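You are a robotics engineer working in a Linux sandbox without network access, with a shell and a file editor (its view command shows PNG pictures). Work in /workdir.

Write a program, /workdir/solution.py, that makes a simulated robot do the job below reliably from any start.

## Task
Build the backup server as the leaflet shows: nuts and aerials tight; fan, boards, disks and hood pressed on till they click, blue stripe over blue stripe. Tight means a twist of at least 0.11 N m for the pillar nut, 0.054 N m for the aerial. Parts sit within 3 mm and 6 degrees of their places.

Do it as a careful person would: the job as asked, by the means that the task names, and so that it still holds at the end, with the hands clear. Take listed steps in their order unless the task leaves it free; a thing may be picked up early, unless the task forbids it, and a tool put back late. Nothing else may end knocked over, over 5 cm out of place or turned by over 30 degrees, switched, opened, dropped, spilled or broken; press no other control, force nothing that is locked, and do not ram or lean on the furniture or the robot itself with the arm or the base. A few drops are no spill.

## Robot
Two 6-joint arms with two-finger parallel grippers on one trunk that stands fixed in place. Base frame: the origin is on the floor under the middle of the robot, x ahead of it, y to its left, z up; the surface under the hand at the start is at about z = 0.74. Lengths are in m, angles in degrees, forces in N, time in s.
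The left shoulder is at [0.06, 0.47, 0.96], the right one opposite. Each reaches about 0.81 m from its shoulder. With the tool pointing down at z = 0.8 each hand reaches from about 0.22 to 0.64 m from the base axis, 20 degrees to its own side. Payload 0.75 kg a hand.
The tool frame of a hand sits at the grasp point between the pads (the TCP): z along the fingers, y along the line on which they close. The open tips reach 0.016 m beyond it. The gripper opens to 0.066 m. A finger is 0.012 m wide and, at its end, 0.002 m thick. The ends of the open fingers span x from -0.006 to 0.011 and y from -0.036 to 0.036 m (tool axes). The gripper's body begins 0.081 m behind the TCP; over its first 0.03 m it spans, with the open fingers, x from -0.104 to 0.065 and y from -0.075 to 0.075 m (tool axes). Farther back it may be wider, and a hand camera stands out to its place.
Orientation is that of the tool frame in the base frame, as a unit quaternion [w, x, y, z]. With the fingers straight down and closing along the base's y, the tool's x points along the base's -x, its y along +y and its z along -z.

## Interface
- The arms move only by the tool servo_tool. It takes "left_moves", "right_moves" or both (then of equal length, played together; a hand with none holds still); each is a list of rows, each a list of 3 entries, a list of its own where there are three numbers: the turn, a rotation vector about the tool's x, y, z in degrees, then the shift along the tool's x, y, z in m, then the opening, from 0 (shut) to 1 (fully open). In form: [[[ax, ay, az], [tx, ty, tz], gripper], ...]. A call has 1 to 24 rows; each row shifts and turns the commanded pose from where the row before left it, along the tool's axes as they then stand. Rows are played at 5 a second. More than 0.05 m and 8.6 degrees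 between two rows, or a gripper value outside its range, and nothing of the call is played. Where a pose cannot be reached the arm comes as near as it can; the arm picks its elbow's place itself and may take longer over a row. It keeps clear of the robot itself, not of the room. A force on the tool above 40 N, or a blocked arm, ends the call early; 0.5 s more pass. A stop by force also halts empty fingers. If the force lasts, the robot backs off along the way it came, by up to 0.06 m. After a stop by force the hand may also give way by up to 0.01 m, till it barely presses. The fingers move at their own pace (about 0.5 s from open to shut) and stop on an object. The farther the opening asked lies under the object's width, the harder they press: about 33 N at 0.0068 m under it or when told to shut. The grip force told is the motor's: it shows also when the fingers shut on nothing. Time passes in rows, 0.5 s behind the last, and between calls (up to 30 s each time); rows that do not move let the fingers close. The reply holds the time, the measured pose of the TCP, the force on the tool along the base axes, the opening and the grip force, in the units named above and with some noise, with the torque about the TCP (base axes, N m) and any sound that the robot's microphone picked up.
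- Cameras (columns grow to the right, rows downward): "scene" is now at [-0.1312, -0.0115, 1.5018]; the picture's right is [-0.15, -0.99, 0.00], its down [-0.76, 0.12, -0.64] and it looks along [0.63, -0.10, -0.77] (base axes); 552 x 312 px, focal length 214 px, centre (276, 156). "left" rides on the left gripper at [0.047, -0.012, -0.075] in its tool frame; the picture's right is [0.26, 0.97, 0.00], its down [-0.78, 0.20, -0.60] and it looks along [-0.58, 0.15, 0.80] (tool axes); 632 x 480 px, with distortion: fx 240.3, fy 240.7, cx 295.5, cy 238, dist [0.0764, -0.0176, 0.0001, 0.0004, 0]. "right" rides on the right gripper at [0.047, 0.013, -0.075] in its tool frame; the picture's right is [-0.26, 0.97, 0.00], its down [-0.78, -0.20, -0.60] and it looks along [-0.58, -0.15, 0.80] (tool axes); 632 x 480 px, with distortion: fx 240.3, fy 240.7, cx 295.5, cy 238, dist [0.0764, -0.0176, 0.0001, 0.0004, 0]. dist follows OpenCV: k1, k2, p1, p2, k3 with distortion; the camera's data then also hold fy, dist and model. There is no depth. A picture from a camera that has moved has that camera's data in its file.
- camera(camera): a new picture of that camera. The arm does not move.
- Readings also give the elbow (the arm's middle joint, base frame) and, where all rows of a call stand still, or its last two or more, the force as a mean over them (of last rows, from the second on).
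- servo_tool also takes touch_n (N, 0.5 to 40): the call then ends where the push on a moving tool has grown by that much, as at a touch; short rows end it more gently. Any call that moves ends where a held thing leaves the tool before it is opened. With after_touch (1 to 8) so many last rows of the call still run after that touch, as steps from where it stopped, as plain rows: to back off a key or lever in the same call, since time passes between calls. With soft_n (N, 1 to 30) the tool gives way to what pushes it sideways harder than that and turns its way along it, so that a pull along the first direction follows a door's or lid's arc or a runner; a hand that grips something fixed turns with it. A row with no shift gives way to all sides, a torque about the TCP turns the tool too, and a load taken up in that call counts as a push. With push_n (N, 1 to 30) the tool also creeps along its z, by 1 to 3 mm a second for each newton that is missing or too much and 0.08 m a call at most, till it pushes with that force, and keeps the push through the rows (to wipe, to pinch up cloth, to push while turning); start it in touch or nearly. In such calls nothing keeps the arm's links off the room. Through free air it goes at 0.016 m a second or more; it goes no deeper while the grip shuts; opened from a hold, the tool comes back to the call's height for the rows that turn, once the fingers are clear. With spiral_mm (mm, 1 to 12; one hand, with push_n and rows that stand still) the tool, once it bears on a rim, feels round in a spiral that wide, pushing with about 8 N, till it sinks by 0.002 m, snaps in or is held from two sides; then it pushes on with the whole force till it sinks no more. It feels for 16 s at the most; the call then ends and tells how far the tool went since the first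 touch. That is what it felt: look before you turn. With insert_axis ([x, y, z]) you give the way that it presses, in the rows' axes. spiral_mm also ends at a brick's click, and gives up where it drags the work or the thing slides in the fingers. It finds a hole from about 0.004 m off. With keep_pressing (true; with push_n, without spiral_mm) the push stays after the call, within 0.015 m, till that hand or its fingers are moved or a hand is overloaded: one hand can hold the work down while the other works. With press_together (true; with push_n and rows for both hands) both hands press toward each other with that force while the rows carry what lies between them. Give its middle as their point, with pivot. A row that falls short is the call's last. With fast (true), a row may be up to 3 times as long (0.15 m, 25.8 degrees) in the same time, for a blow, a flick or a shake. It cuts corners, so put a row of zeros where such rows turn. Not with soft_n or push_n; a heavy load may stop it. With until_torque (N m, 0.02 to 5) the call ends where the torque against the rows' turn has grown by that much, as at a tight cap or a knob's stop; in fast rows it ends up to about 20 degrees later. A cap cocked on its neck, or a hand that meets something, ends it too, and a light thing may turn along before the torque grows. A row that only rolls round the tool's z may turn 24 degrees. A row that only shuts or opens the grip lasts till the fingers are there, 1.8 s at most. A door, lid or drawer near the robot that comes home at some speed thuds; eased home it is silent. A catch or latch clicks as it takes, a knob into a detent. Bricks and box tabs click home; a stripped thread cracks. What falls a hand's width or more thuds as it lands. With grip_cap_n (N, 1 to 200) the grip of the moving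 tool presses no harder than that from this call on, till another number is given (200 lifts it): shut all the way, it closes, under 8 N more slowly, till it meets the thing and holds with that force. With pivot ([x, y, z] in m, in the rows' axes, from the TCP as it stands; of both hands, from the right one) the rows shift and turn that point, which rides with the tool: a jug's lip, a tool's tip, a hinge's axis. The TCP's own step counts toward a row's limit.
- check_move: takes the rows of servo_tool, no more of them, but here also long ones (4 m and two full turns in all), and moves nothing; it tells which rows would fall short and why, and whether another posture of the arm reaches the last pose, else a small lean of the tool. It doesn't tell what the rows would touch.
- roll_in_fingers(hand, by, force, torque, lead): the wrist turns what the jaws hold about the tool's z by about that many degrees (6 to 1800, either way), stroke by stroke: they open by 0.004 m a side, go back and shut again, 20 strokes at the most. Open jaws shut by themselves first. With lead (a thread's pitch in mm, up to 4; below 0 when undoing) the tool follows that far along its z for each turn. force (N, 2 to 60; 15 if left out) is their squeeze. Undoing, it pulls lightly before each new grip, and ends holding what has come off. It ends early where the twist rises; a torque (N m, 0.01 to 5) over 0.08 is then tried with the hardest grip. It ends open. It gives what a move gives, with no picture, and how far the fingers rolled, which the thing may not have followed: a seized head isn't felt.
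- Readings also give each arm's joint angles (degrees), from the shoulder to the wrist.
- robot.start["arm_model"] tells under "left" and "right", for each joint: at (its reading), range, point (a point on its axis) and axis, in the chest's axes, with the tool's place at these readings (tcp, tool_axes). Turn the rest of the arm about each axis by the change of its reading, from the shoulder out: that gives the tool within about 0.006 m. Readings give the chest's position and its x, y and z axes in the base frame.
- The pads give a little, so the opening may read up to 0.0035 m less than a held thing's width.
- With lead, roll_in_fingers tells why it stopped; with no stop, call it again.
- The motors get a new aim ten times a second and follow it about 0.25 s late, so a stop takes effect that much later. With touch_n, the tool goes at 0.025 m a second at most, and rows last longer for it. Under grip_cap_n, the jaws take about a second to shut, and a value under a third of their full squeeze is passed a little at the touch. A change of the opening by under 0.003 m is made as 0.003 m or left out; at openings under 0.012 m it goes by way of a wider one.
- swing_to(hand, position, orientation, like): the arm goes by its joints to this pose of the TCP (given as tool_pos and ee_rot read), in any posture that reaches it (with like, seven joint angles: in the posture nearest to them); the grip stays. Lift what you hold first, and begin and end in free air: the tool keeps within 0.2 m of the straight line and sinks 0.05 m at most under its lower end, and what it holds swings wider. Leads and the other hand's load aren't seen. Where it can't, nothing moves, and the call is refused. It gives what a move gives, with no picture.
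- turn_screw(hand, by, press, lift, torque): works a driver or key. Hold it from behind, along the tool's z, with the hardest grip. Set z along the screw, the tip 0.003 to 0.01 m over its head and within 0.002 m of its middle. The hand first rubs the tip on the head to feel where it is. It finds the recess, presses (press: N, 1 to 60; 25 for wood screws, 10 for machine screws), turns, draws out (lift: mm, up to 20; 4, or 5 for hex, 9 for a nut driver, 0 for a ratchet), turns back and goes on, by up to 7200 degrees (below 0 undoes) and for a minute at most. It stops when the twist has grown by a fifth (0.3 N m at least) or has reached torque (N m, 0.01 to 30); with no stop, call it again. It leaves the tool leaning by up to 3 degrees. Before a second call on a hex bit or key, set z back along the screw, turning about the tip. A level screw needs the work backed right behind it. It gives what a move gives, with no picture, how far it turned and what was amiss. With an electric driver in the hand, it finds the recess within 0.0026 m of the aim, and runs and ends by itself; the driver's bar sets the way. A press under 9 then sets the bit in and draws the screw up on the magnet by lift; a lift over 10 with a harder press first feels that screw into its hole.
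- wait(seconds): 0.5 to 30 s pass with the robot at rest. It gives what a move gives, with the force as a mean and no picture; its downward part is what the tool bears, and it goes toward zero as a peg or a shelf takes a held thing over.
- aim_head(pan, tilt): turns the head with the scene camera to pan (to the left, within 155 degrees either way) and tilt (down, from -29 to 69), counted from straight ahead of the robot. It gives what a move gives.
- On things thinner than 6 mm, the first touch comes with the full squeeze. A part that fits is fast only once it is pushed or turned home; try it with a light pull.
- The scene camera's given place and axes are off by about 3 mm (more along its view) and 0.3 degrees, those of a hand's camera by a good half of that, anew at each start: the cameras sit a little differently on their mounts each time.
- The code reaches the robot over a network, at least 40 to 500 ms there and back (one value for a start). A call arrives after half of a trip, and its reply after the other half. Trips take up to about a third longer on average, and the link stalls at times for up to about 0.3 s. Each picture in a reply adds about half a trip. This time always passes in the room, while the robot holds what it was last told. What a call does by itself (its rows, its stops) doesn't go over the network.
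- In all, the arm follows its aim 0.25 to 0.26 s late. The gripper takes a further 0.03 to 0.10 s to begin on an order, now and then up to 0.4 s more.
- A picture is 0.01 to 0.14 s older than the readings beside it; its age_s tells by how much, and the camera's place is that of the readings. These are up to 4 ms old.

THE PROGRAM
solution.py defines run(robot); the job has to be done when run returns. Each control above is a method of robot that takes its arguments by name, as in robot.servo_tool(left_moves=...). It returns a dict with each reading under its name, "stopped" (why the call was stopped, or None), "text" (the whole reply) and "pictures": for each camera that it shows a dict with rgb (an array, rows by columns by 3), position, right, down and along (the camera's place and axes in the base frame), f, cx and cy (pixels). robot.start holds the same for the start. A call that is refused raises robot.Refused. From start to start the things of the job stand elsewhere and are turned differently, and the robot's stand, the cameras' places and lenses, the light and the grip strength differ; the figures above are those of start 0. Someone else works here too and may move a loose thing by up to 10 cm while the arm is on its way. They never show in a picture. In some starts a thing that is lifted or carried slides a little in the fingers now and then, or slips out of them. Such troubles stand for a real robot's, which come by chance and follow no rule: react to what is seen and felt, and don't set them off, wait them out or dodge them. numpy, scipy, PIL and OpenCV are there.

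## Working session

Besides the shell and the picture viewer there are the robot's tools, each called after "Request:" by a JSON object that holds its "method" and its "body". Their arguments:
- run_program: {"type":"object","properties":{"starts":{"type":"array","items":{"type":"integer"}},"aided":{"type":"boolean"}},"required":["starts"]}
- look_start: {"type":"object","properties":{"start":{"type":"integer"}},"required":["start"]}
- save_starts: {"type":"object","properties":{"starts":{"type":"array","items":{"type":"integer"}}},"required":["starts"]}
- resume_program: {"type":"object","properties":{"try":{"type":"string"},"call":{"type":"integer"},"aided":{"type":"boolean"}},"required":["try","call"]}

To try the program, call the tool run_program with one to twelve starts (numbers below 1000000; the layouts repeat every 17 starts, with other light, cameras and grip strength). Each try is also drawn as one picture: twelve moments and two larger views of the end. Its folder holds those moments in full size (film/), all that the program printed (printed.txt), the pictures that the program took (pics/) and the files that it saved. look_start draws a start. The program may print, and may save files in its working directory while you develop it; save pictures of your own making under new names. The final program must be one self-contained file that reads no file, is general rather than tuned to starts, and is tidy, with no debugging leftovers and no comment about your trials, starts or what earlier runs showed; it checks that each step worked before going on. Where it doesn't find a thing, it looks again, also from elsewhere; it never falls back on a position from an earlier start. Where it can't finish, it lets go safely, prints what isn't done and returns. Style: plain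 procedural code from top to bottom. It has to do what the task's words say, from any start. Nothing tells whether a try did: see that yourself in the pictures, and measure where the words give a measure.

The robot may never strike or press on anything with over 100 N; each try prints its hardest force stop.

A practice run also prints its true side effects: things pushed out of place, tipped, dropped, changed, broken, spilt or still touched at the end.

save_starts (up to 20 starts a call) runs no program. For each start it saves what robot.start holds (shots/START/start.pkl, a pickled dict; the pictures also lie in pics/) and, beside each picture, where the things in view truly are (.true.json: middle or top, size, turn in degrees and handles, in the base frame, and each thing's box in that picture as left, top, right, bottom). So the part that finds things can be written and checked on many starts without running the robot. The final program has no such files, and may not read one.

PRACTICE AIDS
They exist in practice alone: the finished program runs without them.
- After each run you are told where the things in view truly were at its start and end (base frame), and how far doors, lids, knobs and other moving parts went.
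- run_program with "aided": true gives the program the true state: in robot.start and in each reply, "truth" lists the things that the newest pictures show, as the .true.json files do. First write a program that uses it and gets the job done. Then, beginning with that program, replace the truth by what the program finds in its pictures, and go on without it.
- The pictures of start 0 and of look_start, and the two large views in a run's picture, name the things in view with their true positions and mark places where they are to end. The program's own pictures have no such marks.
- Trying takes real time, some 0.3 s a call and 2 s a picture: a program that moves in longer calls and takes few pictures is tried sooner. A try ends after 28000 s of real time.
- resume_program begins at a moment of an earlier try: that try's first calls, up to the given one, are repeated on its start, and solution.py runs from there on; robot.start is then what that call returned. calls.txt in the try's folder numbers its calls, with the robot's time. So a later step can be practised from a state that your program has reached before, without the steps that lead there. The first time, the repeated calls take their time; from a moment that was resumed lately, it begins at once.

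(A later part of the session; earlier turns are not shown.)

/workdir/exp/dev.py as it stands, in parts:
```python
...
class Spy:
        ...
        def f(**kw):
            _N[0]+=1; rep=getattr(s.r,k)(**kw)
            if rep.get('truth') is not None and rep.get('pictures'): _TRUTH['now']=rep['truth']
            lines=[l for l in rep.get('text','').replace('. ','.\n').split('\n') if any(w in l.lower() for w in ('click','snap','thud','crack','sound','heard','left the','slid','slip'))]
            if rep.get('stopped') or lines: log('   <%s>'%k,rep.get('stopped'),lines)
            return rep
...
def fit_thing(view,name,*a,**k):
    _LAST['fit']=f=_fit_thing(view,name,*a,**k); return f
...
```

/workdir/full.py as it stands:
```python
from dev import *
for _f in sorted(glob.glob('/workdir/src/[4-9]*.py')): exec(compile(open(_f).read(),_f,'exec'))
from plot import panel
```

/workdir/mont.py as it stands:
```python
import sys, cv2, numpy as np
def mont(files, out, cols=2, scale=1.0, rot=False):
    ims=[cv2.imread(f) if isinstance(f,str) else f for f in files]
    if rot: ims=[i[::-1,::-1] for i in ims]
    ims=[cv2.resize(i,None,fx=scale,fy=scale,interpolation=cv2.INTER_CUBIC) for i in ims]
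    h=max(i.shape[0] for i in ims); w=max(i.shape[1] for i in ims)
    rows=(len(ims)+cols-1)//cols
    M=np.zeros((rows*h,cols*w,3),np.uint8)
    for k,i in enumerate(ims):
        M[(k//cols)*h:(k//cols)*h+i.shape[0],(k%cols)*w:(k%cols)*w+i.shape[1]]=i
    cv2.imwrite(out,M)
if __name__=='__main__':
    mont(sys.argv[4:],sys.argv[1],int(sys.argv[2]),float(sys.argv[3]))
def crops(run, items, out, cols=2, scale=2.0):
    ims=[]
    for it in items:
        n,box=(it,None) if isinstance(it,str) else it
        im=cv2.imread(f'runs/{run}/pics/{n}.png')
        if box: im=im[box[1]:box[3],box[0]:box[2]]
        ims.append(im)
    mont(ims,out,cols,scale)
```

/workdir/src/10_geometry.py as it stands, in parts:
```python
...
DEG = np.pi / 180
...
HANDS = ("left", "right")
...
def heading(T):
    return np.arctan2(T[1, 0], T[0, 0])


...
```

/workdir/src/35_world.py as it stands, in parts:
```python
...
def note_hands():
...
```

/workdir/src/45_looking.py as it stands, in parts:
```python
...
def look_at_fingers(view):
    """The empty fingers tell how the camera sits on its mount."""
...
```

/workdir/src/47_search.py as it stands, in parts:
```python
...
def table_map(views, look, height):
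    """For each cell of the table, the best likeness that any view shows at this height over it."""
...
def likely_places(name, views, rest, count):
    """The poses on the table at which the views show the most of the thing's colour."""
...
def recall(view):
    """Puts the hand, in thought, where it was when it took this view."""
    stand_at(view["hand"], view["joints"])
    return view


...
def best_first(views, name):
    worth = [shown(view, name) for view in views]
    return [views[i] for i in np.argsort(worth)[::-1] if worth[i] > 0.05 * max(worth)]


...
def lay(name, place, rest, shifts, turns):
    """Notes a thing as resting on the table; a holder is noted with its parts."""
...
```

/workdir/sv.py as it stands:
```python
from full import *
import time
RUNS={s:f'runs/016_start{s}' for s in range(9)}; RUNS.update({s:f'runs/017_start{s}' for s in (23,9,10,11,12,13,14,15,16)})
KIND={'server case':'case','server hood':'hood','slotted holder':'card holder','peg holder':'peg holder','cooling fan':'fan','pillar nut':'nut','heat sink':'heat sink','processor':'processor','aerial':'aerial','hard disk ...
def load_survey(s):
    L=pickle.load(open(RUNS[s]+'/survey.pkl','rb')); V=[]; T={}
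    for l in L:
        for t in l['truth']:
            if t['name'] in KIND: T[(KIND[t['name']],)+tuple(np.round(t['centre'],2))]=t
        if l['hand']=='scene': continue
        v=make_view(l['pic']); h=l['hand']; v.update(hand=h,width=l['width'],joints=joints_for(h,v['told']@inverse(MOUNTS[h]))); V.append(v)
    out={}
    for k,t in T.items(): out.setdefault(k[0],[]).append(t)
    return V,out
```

```bash
cd /workdir; tail -25 /tmp/bash_jobs.1000/41c6eaa7e8aa/stdout | grep -v "^[0-9]* case:"; cat /tmp/bash_jobs.1000/41c6eaa7e8aa/stderr
```

```text
23 CASE->0.41,0.04,-106 clear fan:l-8 clear nut 2:l-67 proc:l0, heat:l0, nut :r-67,l0, nut :l0, fan:l0, wire:l0, memo:l0, memo:l0, disk:l0, disk:l8, hood:r16, aeri:r0,l0, aeri:r0, hops 17 t 73
0 CASE->0.33,0.02,174 clear sink:l0 clear fan:l0 clear nut 1:l-52 proc:r-8, heat:l0, nut :l0, nut :r-82,l-44,l0, fan:l0, cards hood:r0, aeri:r0, aeri:r0, hops 18 t 56
1 CASE->0.38,0.06,-112 clear sink:l0 clear fan:l0 proc:l-16, heat:l0, nut :r-44,l0, nut :r-67,l0, fan:l0, cards hood:r16, aeri:r0,l0, aeri:r0, hops 18 t 61
2 CASE->0.45,0.09,29 clear sink:l0 clear fan:l0 clear nut 2:l-67 proc:l0, heat:l0, nut :l-44,l0, nut :l0, fan:l0, cards hood:r-32, aeri:l-35,l0, aeri:l-48,l0, hops 19 t 54
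3 CASE->0.35,0.09,93 clear sink:l0 clear nut 1:l-67 proc:l-8, heat:l0, nut :l0, nut :r-82,r-44,r0, fan:r-8, cards hood:r-16, aeri:r0, aeri:r-35,l0, hops 18 t 53
4 CASE->0.35,0.15,86 clear sink:l0 clear fan:l0 proc:l0, heat:l0, nut :r-52,l0, nut :r-44,l0, fan:l0, cards hood:r-32, aeri:r0,l0, aeri:r0,l0, hops 19 t 90
5 CASE->0.42,0.05,5 clear fan:l0 proc:r16, heat:l-8, nut :r-67,r0, nut :r-82,l-44,l0, fan:l0, wire:l0, memo:l0, memo:l0, disk:l0, disk:l-8, hood:r-24, aeri:r0,l-20,l0, aeri:r0,l-20,l0, hops 21 t 68
7 CASE->0.38,0.07,-4 clear sink:l0 proc:l-8, heat:l0, nut :r-67,r0, nut :r-52,l0, fan:l0, wire:l0, memo:l0, memo:l0, disk:l0, disk:l8, hood:r-32, aeri:l-48,l0, aeri:r0,l-20,l0, hops 19 t 79
8 CASE->0.44,0.10,33 clear fan:l0 proc:l0, heat:l0, nut :r-82,l-44,l0, nut :r-38,l0, fan:l0, wire:l0, memo:l0, memo:l0, disk:l-8, disk:l0, hood:r-32, aeri:r0,l0, aeri:r0,l0, hops 19 t 84
9 CASE->0.39,0.05,-108 clear sink:l0 clear nut 1:l-38 proc:l-8, heat:l0, nut :l0, nut :l-112,l-44,l0, fan:l0, cards hood:r16, aeri:r0,l0, aeri:r0, hops 18 t 70
10 CASE->0.36,-0.00,10 clear fan:l8 proc:r0, heat:l0, RESLIDE CASE->0.31,0.03,140 !!!! no grip leads the nut 1 to its seat hops 3 t 38
11 CASE->0.33,0.04,168 clear sink:l0 clear fan:l0 proc:r-8, heat:l0, nut :l-67,l0, nut :l-52,l0, fan:l0, cards hood:r8, aeri:r0, aeri:r0, hops 17 t 82
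12 CASE->0.42,0.13,55 clear fan:l0 clear nut 2:l-44 proc:l0, heat:l0, nut :l-97,l-44,l0, nut :l0, fan:l0, cards hood:r-32, aeri:r0,l0, aeri:r0,l0, hops 19 t 75
13 CASE->0.45,0.10,31 clear sink:l0 clear nut 1:l-38 clear nut 2:l-127 proc:l0, heat:l0, nut :l0, nut :l-44,l0, fan:l0, wire:l0, memo:l0, memo:l0, disk:l-8, disk:l0, hood:r-32, aeri:r0,l0, aeri:r0,l0, hops 19 t 65
14 CASE->0.38,0.00,169 clear fan:l0 clear nut 2:r-52 proc:r-8, heat:l-8, nut :l-52,l0, nut :r0, fan:l-8, wire:l0, memo:l24, memo:l0, disk:l0, disk:l8, hood:r0, aeri:r0, aeri:r0, hops 16 t 46
15 CASE->0.38,0.06,11 clear sink:l0 clear nut 2:l-44 proc:r8, heat:l0, nut :r-52,r0, nut :l0, fan:l0, cards hood:r-16, aeri:r0,l0, aeri:r0,l0, hops 18 t 54
16 CASE->0.44,0.06,18 clear sink:l0 proc:l0, heat:l0, nut :l-97,l-44,l0, nut :l-67,l0, fan:l0, wire:l-8, memo:l0, memo:l0, disk:l0, disk:l-8, hood:r-24, aeri:r0,l0, aeri:r0,l0, hops 19 t 94

real	10m18.895s
user	18m16.479s
sys	0m8.150s
```

View /workdir/v/a.png

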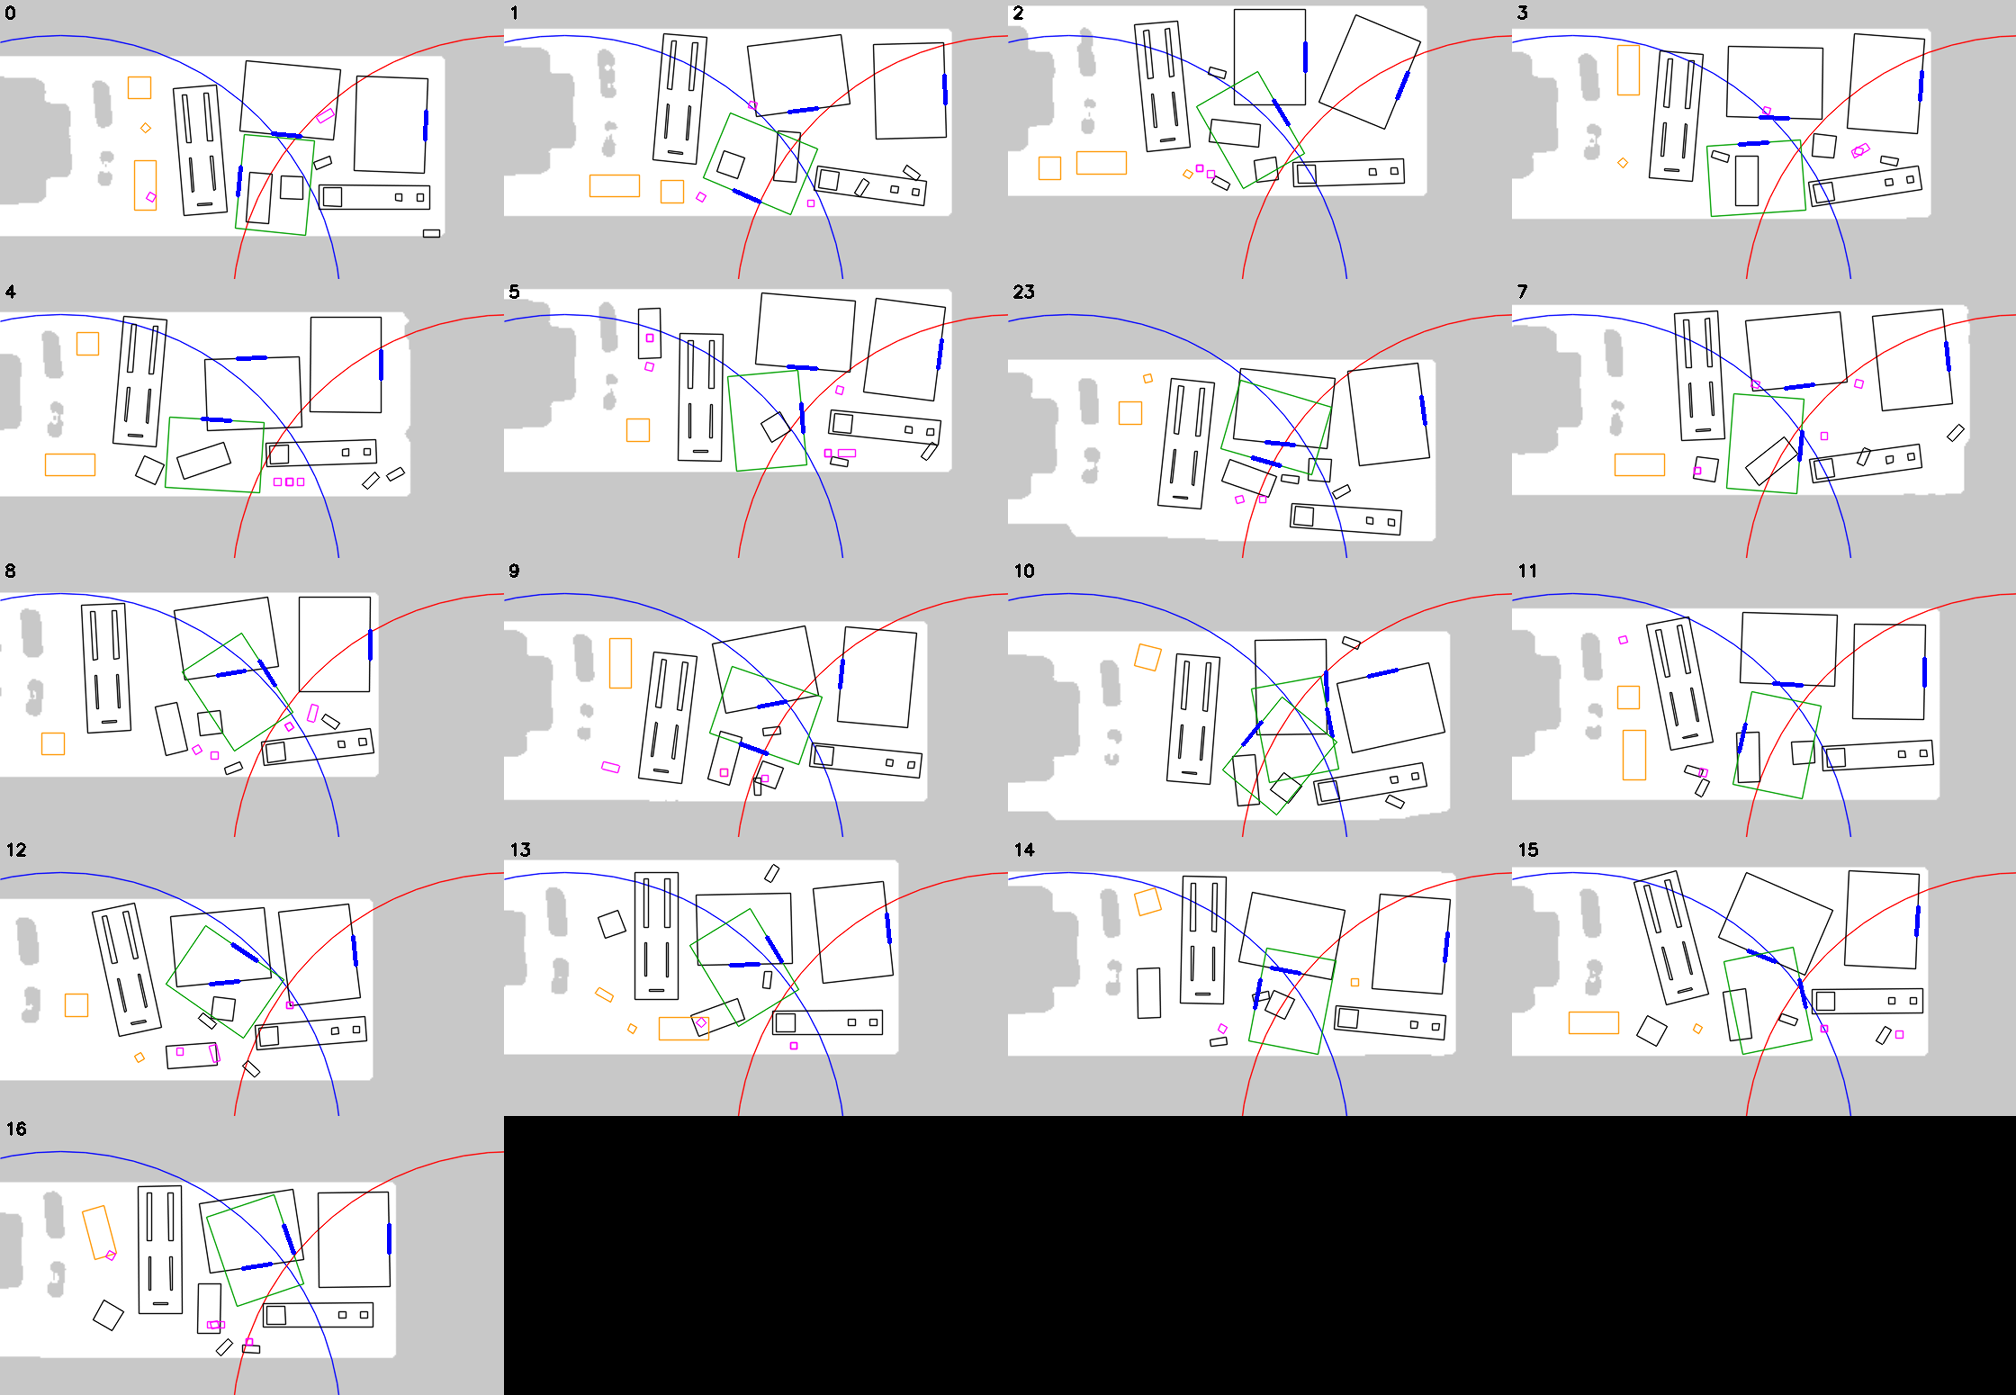

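```bash
cd /workdir; grep -A1 "\] roll " runs/037_start11/log.txt | grep done | sed -n '1,20p' | cut -c1-170; grep -n "snap" runs/037_start11/log.txt | head -3; awk '/\[7[0-9][0-9]\]|\[8[0-4][0-9]\]/' runs/037_start11/log.txt | grep -v "see " | sed -n '30,100p' | cut -c1-190
```

```text
[270]    roll done 7s ('F [-0.6  2.6  3.7] T [-0.11  0.    0.05] w 14.8 sq 33', array([-0.05, -0.32, -0.36, -0.28,  0.18,  1.1 ]), np.float64(153.9))
[273]    roll done 2s ('F [ 0.1  0.6 -0.8] T [ 0.08  0.02 -0.06] w 24.8 sq 0', array([ 0.  , -1.29, -0.78, -0.23,  0.25, -0.3 ]), np.float64(-154.7))
[280]    roll done 7s ('F [-1.3  1.1 -0.1] T [ 0.   -0.11  0.04] w 14.8 sq 16', array([-0.07, -1.84, -0.87, -0.31,  0.09,  1.2 ]), np.float64(153.8))
[282]    roll done 4s ('F [ 1.3 -0.1 -1.1] T [ 0.06 -0.03 -0.09] w 24.8 sq 0', array([-0.03, -1.72, -0.59, -0.3 , -0.1 , -0.1 ]), np.float64(-154.9))
[287]    roll done 9s ('F [-1.2  1.9 -0.1] T [-0.09 -0.07  0.07] w 14.8 sq 16', array([ 0.08, -1.36, -0.97, -0.29,  0.27,  0.8 ]), np.float64(154.2))
[289]    roll done 2s ('F [ 0.3  0.1 -1.3] T [ 0.01 -0.05 -0.09] w 24.8 sq 0', array([ 0.09, -1.33, -0.62, -0.18,  0.22, -0.6 ]), np.float64(-154.4))
[295]    roll done 7s ('F [-1.5  0.8  1.7] T [-0.1  -0.05  0.07] w 14.8 sq 16', array([-0.15, -0.82, -0.48, -0.27, -0.05,  1.1 ]), np.float64(153.9))
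[297]    roll done 2s ('F [-0.9  1.6  1.1] T [ 0.09  0.02 -0.04] w 24.8 sq 0', array([-0.12, -0.87, -0.5 , -0.26,  0.19, -0.6 ]), np.float64(-154.4))
[303]    roll done 6s ('F [-1.4 -0.5  1.9] T [-0.04  0.1   0.1 ] w 14.8 sq 16', array([ 0.35, -1.23, -0.5 , -0.03, -0.32,  0.9 ]), np.float64(154.1))
[305]    roll done 2s ('F [ 0.8  0.6 -0.7] T [ 0.01 -0.04 -0.06] w 24.8 sq 0', array([ 0.14, -1.19, -0.56, -0.24,  0.1 , -0.5 ]), np.float64(-154.5))
[309]    roll done 6s ('F [ 0.5  1.1 -0.2] T [-0.09 -0.01  0.11] w 14.8 sq 16', array([-0.12, -1.87, -0.51, -0.43, -0.2 ,  0.9 ]), np.float64(154.1))
[311]    roll done 2s ('F [ 4.  -4.5 -1.7] T [ 0.08  0.06 -0.01] w 24.8 sq 0', array([-0.12, -1.75, -0.61, -0.23,  0.23, -0.5 ]), np.float64(-154.5))
[317]    roll done 12s ('F [-2.9  1.1  6.9] T [-0.12  0.03  0.1 ] w 14.8 sq 16', array([ 0.37, -0.71, -0.31, -0.05, -0.37,  0.8 ]), np.float64(154.2))
[319]    roll done 2s ('F [-2.2  3.5  0.9] T [-0.03 -0.02 -0.05] w 24.8 sq 0', array([ 0.22, -0.72, -0.38, -0.27, -0.04, -0.9 ]), np.float64(-154.1))
[323]    roll done 9s ('F [ 2.1 -3.3 -0.6] T [-0.06  0.02  0.1 ] w 15.2 sq 16', array([-0.18, -1.77, -0.41, -0.22,  0.33,  0.7 ]), np.float64(154.3))
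[325]    roll done 2s ('F [ 4.2 -4.  -1.6] T [ 0.05  0.01 -0.06] w 25.2 sq 0', array([-0.12, -1.71, -0.44, -0.14,  0.23, -0.7 ]), np.float64(-154.3))
[330]    roll done 9s ('F [ 2.3 -3.2  0.7] T [ 0.12 -0.01  0.12] w 14.8 sq 15', array([-0.15, -1.78, -0.38, -0.26,  0.18,  0.7 ]), np.float64(154.3))
[332]    roll done 3s ('F [ 1.6 -1.6 -2.5] T [ 0.03 -0.04 -0.05] w 24.4 sq 0', array([-0.09, -1.73, -0.49, -0.14,  0.09, -0.5 ]), np.float64(-154.5))
[340]    roll done 2s ('F [-1.7  2.7 -1. ] T [-0.01 -0.03 -0.06] w 24.8 sq 0', array([-0.04, -1.29, -0.46, -0.02, -0.15, -0.7 ]), np.float64(-154.3))
[349]    roll done 3s ('F [ 2.5 -2.9  0. ] T [0.01 0.06 0.19] w 14.4 sq 33', array([-0.29, -1.33, -0.32,  0.09,  0.06,  0.7 ]), np.float64(-96.0))
293:[570]    <servo_tool> None ['heard: snap']
324:[608]    <servo_tool> None ['heard: snap']
361:[658]    <servo_tool> None ['heard: snap']
[740]    push_down done 3s F [ 0.9 -1.6  1.9] T [ 0.03  0.02 -0.04] w 8.9 sq 33
[740] push_down left [45  0 12  0  0] 4
[740]    off [1.  0.3 5.8 0.1 0.1 0.1] F [ 0.9 -1.6  1.9] T [ 0.03  0.02 -0.04] w 8.9 sq 33
[741]    push_down done 3s F [0.9 0.5 4.7] T [ 0.19  0.09 -0.02] w 8.9 sq 33
[741] push_down left [45  0 12  0  0] 4
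[741]    off [ 0.4  0.7 -0.   0.  -0.   0.1] F [0.9 0.5 4.7] T [ 0.19  0.09 -0.02] w 8.9 sq 33
[742]    push_down done 3s F [ 2.1 -2.2  4.1] T [ 0.1   0.02 -0.02] w 8.9 sq 33
[742] push_down left [45  0 12  0  0] 8
[742]    off [ 0.5  0.7 -0.   0.  -0.   0.1] F [ 2.1 -2.2  4.1] T [ 0.1   0.02 -0.02] w 8.9 sq 33
[743]    push_down done 3s F [ 1.  -0.3  7. ] T [ 0.18 -0.04 -0.06] w 8.9 sq 33
[743] push_down left [45  0 12  0  0] 12
[743]    off [ 0.6  0.7 -0.   0.1 -0.1  0.3] F [ 1.  -0.3  7. ] T [ 0.18 -0.04 -0.06] w 8.9 sq 33
[744]    push_down done 3s F [ 1.6 -2.   9. ] T [ 0.14 -0.09  0.02] w 8.9 sq 33
[744] push_down left [45  0 12  0  0] 16
[744]    off [ 0.6  0.7 -0.1 -0.   0.1  0.1] F [ 1.6 -2.   9. ] T [ 0.14 -0.09  0.02] w 8.9 sq 33
[745]    push_down done 3s F [ 0.3  2.1 10.9] T [ 0.01 -0.08 -0.25] w 8.9 sq 34
[745] push_down left [45  0 12  0  0] 20
[745]    off [ 0.6  0.8 -0.1  0.2 -0.2  0.4] F [ 0.3  2.1 10.9] T [ 0.01 -0.08 -0.25] w 8.9 sq 34
[746]    <servo_tool> None ['heard: snap']
[746]    push_down done 3s F [ 3.1 -1.8 14. ] T [ 0.22 -0.15 -0.05] w 8.9 sq 33
[747] let_go left case
[748]    let_go done 2s F [ 1.1 -0.9  0.2] T [-0.01  0.    0.04] w 17.8 sq 0
[751]    support 0.37095091867429986
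[751] disk 1 left [-0.  0. -0.  0.  0.  0.] true [0.274, 0.076, 0.787] yaw 168.0 tilt 0 est-true [ 3. -3. -0.]
[751] CHECKPOINT done disk 1 call 751
[751] next_hop disk 2 . .
[751]    next_hop done 0s 
[751] pick left disk 2 [528 239 754 -79   0] lean 0 w 10
[765]    pick done 17s ('F [ 1.4 -0.4  4.8] T [ 0.16  0.1  -0.03] w 8.9 sq 33', array([-0.3, -0. , -0.1, -0. , -0.4,  0. ]))
[767] line_up left [77  0 12  0  0] 0.0201
[786] enter left [77  0 12  0  0] 0.0171
[787]    off [ 0.3 -0.5 12.8  0.2 -0.2  0.2] F [-2.   0.7  1.4] T [-0.18 -0.11 -0.13] w 8.9 sq 33
[787]    off [ 0.3 -0.5 12.8  0.2 -0.2  0.2] F [-2.   0.7  1.4] T [-0.18 -0.11 -0.13] w 8.9 sq 33
[787] push_down left [77  0 12  0  0] 4
[787]    off [ 0.3 -0.5 12.8  0.2 -0.2  0.2] F [-2.   0.7  1.4] T [-0.18 -0.11 -0.13] w 8.9 sq 33
[788]    push_down done 3s F [0.7 0.1 3.5] T [-0.09 -0.06 -0.02] w 8.9 sq 33
[788] push_down left [77  0 12  0  0] 4
[788]    off [ 0.7 -0.5  6.4  0.   0.1 -0.2] F [0.7 0.1 3.5] T [-0.09 -0.06 -0.02] w 8.9 sq 33
[789]    push_down done 3s F [ 1.7 -1.4  1.8] T [ 0.05 -0.15 -0.15] w 8.9 sq 33
[789] push_down left [77  0 12  0  0] 4
[789]    off [ 0.9 -0.5  0.8  0.1 -0.1 -0. ] F [ 1.7 -1.4  1.8] T [ 0.05 -0.15 -0.15] w 8.9 sq 33
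[790]    push_down done 3s F [-0.3  1.8  7.8] T [ 0.21  0.07 -0.02] w 8.9 sq 34
[790] push_down left [77  0 12  0  0] 8
[790]    off [ 0.6  0.3  0.3  0.1 -0.1 -0. ] F [-0.3  1.8  7.8] T [ 0.21  0.07 -0.02] w 8.9 sq 34
[791]    push_down done 3s F [ 0.2  2.2 11.4] T [ 0.2   0.09 -0.03] w 8.9 sq 33
[791] push_down left [77  0 12  0  0] 12
[791]    off [ 0.5  0.3  0.3  0.  -0.  -0. ] F [ 0.2  2.2 11.4] T [ 0.2   0.09 -0.03] w 8.9 sq 33
[792]    push_down done 3s F [ 0.6  2.7 16.3] T [ 0.35 -0.04 -0.11] w 8.9 sq 33
[792] push_down left [77  0 12  0  0] 16
[792]    off [ 0.5  0.3  0.2  0.  -0.1  0.1] F [ 0.6  2.7 16.3] T [ 0.35 -0.04 -0.11] w 8.9 sq 33
[793]    push_down done 3s F [ 3.4 -1.7 15.8] T [ 0.3  -0.11 -0.07] w 8.9 sq 33
[793] push_down left [77  0 12  0  0] 20
[793]    off [ 0.6  0.3  0.2  0.2 -0.   0.2] F [ 3.4 -1.7 15.8] T [ 0.3  -0.11 -0.07] w 8.9 sq 33
[794]    <servo_tool> None ['heard: snap']
[794]    push_down done 3s F [ 1.1  2.7 20. ] T [ 0.11 -0.05 -0.18] w 8.9 sq 33
[795] let_go left case
[796]    let_go done 1s F [ 1.  -2.8 -1.3] T [0.05 0.   0.01] w 17.8 sq 0
[799]    support 0.3580436751584148
[799] disk 2 left [-0.  0. -0.  0.  0.  0.] true [0.243, 0.082, 0.787] yaw 168.0 tilt 0 est-true [ 3. -3. -0.]
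[799] CHECKPOINT done disk 2 call 799
[799] next_hop hood . .
[799]    next_hop done 0s 
[799] pick right hood [ 481 -189  740   -1    0] lean 16 w 14
[811]    pick done 17s ('F [-4.4 -1.7 -0.5] T [ 0.23 -0.17  0.07] w 15.5 sq 33', array([ 0.3, -0. , -0.2, -0. ,  0.1,  0. ]))
[813] line_up right [0 0 9 0 0] 0.0156
[833] enter right [0 0 9 0 0] 0.0126
[834]    off [-0.   0.6  4.8 -0.1 -0.  -0.3] F [-1.2 -5.2 -3. ] T [ 0.34 -0.31  0.02] w 15.5 sq 33
[834]    off [-0.   0.6  4.8 -0.1 -0.  -0.3] F [-1.2 -5.2 -3. ] T [ 0.34 -0.31  0.02] w 15.5 sq 33
[834] push_down right [0 0 9 0 0] 4
[834]    off [-0.   0.6  4.8 -0.1 -0.  -0.3] F [-1.2 -5.2 -3. ] T [ 0.34 -0.31  0.02] w 15.5 sq 33
[835]    push_down done 4s F [1.1 1.8 6.1] T [-0.19 -0.35  0.07] w 15.5 sq 33
```

```bash
cd /workdir; cat > /tmp/t3.py <<'E'
import sys; sys.path.insert(0,'/workdir')
from sv import *
V,T=load_survey(3); note_hands()
for h in HANDS: look_at_fingers(recall([v for v in V if v['hand']==h][0]))
print(len(V),T['case'][0]['centre'],T['case'][0]['yaw'])
for places in likely_places('case',V,np.eye(4),3):
    print([np.r_[p[:2,3],heading(p)/DEG] for p in places])
    lay('case',places[0],np.eye(4),4,3)
    for v in best_first(V,'case')[:3]:
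        for p in places:
            lay('case',p,np.eye(4),4,3); f=fit_thing(recall(v),'case'); print('  ',v['hand'],f and (round(f['share'],2),len(f['edges']['points']),f['twist']))
m=table_map(V,'board',0.01); cv2.imwrite('v/a.png',cv2.resize((m[::-1,::-1]*255).astype(np.uint8),None,fx=2,fy=2))
E
python3 /tmp/t3.py
```

```text
8 [0.547, 0.045, 0.757] -92.0
[array([0.551, 0.063, 0.   ]), array([  0.551,   0.063, 180.   ])]
   left (np.float64(0.27), 597, array([ 0.028, -0.051,  0.012, -0.069, -0.052, -0.04 ]))
   left (np.float64(0.24), 892, array([-0.023,  0.005,  0.024,  0.018,  0.056, -0.022]))
   left (np.float64(0.28), 452, array([ 0.035,  0.004,  0.002,  0.006, -0.045, -0.003]))
   left (np.float64(0.27), 508, array([-0.034, -0.003,  0.003,  0.006,  0.038, -0.01 ]))
   right (np.float64(0.31), 588, array([ 0.027, -0.001,  0.005,  0.012, -0.031, -0.023]))
   right (np.float64(0.23), 756, array([-0.027,  0.001,  0.003, -0.025,  0.016, -0.018]))
[array([0.578, 0.063, 0.   ]), array([  0.578,   0.063, 180.   ])]
   left (np.float64(0.26), 610, array([-0.   , -0.051,  0.012, -0.048, -0.035, -0.033]))
   left (np.float64(0.23), 873, array([-0.002,  0.003,  0.008, -0.005,  0.025, -0.014]))
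   left (np.float64(0.26), 430, array([ 0.002, -0.047,  0.008, -0.044, -0.022, -0.036]))
   left (np.float64(0.25), 487, array([ 0.014, -0.006, -0.021,  0.007, -0.061,  0.001]))
   right (np.float64(0.29), 577, array([-0.   , -0.001,  0.005, -0.015, -0.023, -0.034]))
   right (np.float64(0.23), 733, array([-0.   ,  0.   ,  0.002,  0.004,  0.011, -0.028]))
[array([ 0.563,  0.039, 20.   ]), array([   0.563,    0.039, -160.   ])]
   left (np.float64(0.11), 685, array([ 0.035,  0.027,  0.008,  0.065, -0.078, -0.133]))
   left (np.float64(0.07), 921, array([ 0.003,  0.001, -0.   ,  0.007, -0.011, -0.016]))
   right (np.float64(0.14), 593, array([ 0.028,  0.03 ,  0.011,  0.096, -0.033, -0.145]))
   right (np.float64(0.06), 816, array([ 0.013,  0.005, -0.011, -0.012, -0.035, -0.067]))
   left (np.float64(0.14), 462, array([ 0.04 ,  0.032,  0.006,  0.06 , -0.069, -0.092]))
   left (np.float64(0.09), 587, array([ 0.004, -0.003,  0.   , -0.002, -0.005, -0.002]))
```

```bash
cd /workdir; cat >> /tmp/t3.py <<'E'
from mont import mont
mont([cv2.resize((np.dstack([m]*3)[::-1,::-1]*255).astype(np.uint8),None,fx=1.8,fy=1.8)]+[v['rgb'][...,::-1].copy() for v in V[:5]],'v/a.png',3)
E
python3 /tmp/t3.py >/dev/null
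```

```text
(no output)
```

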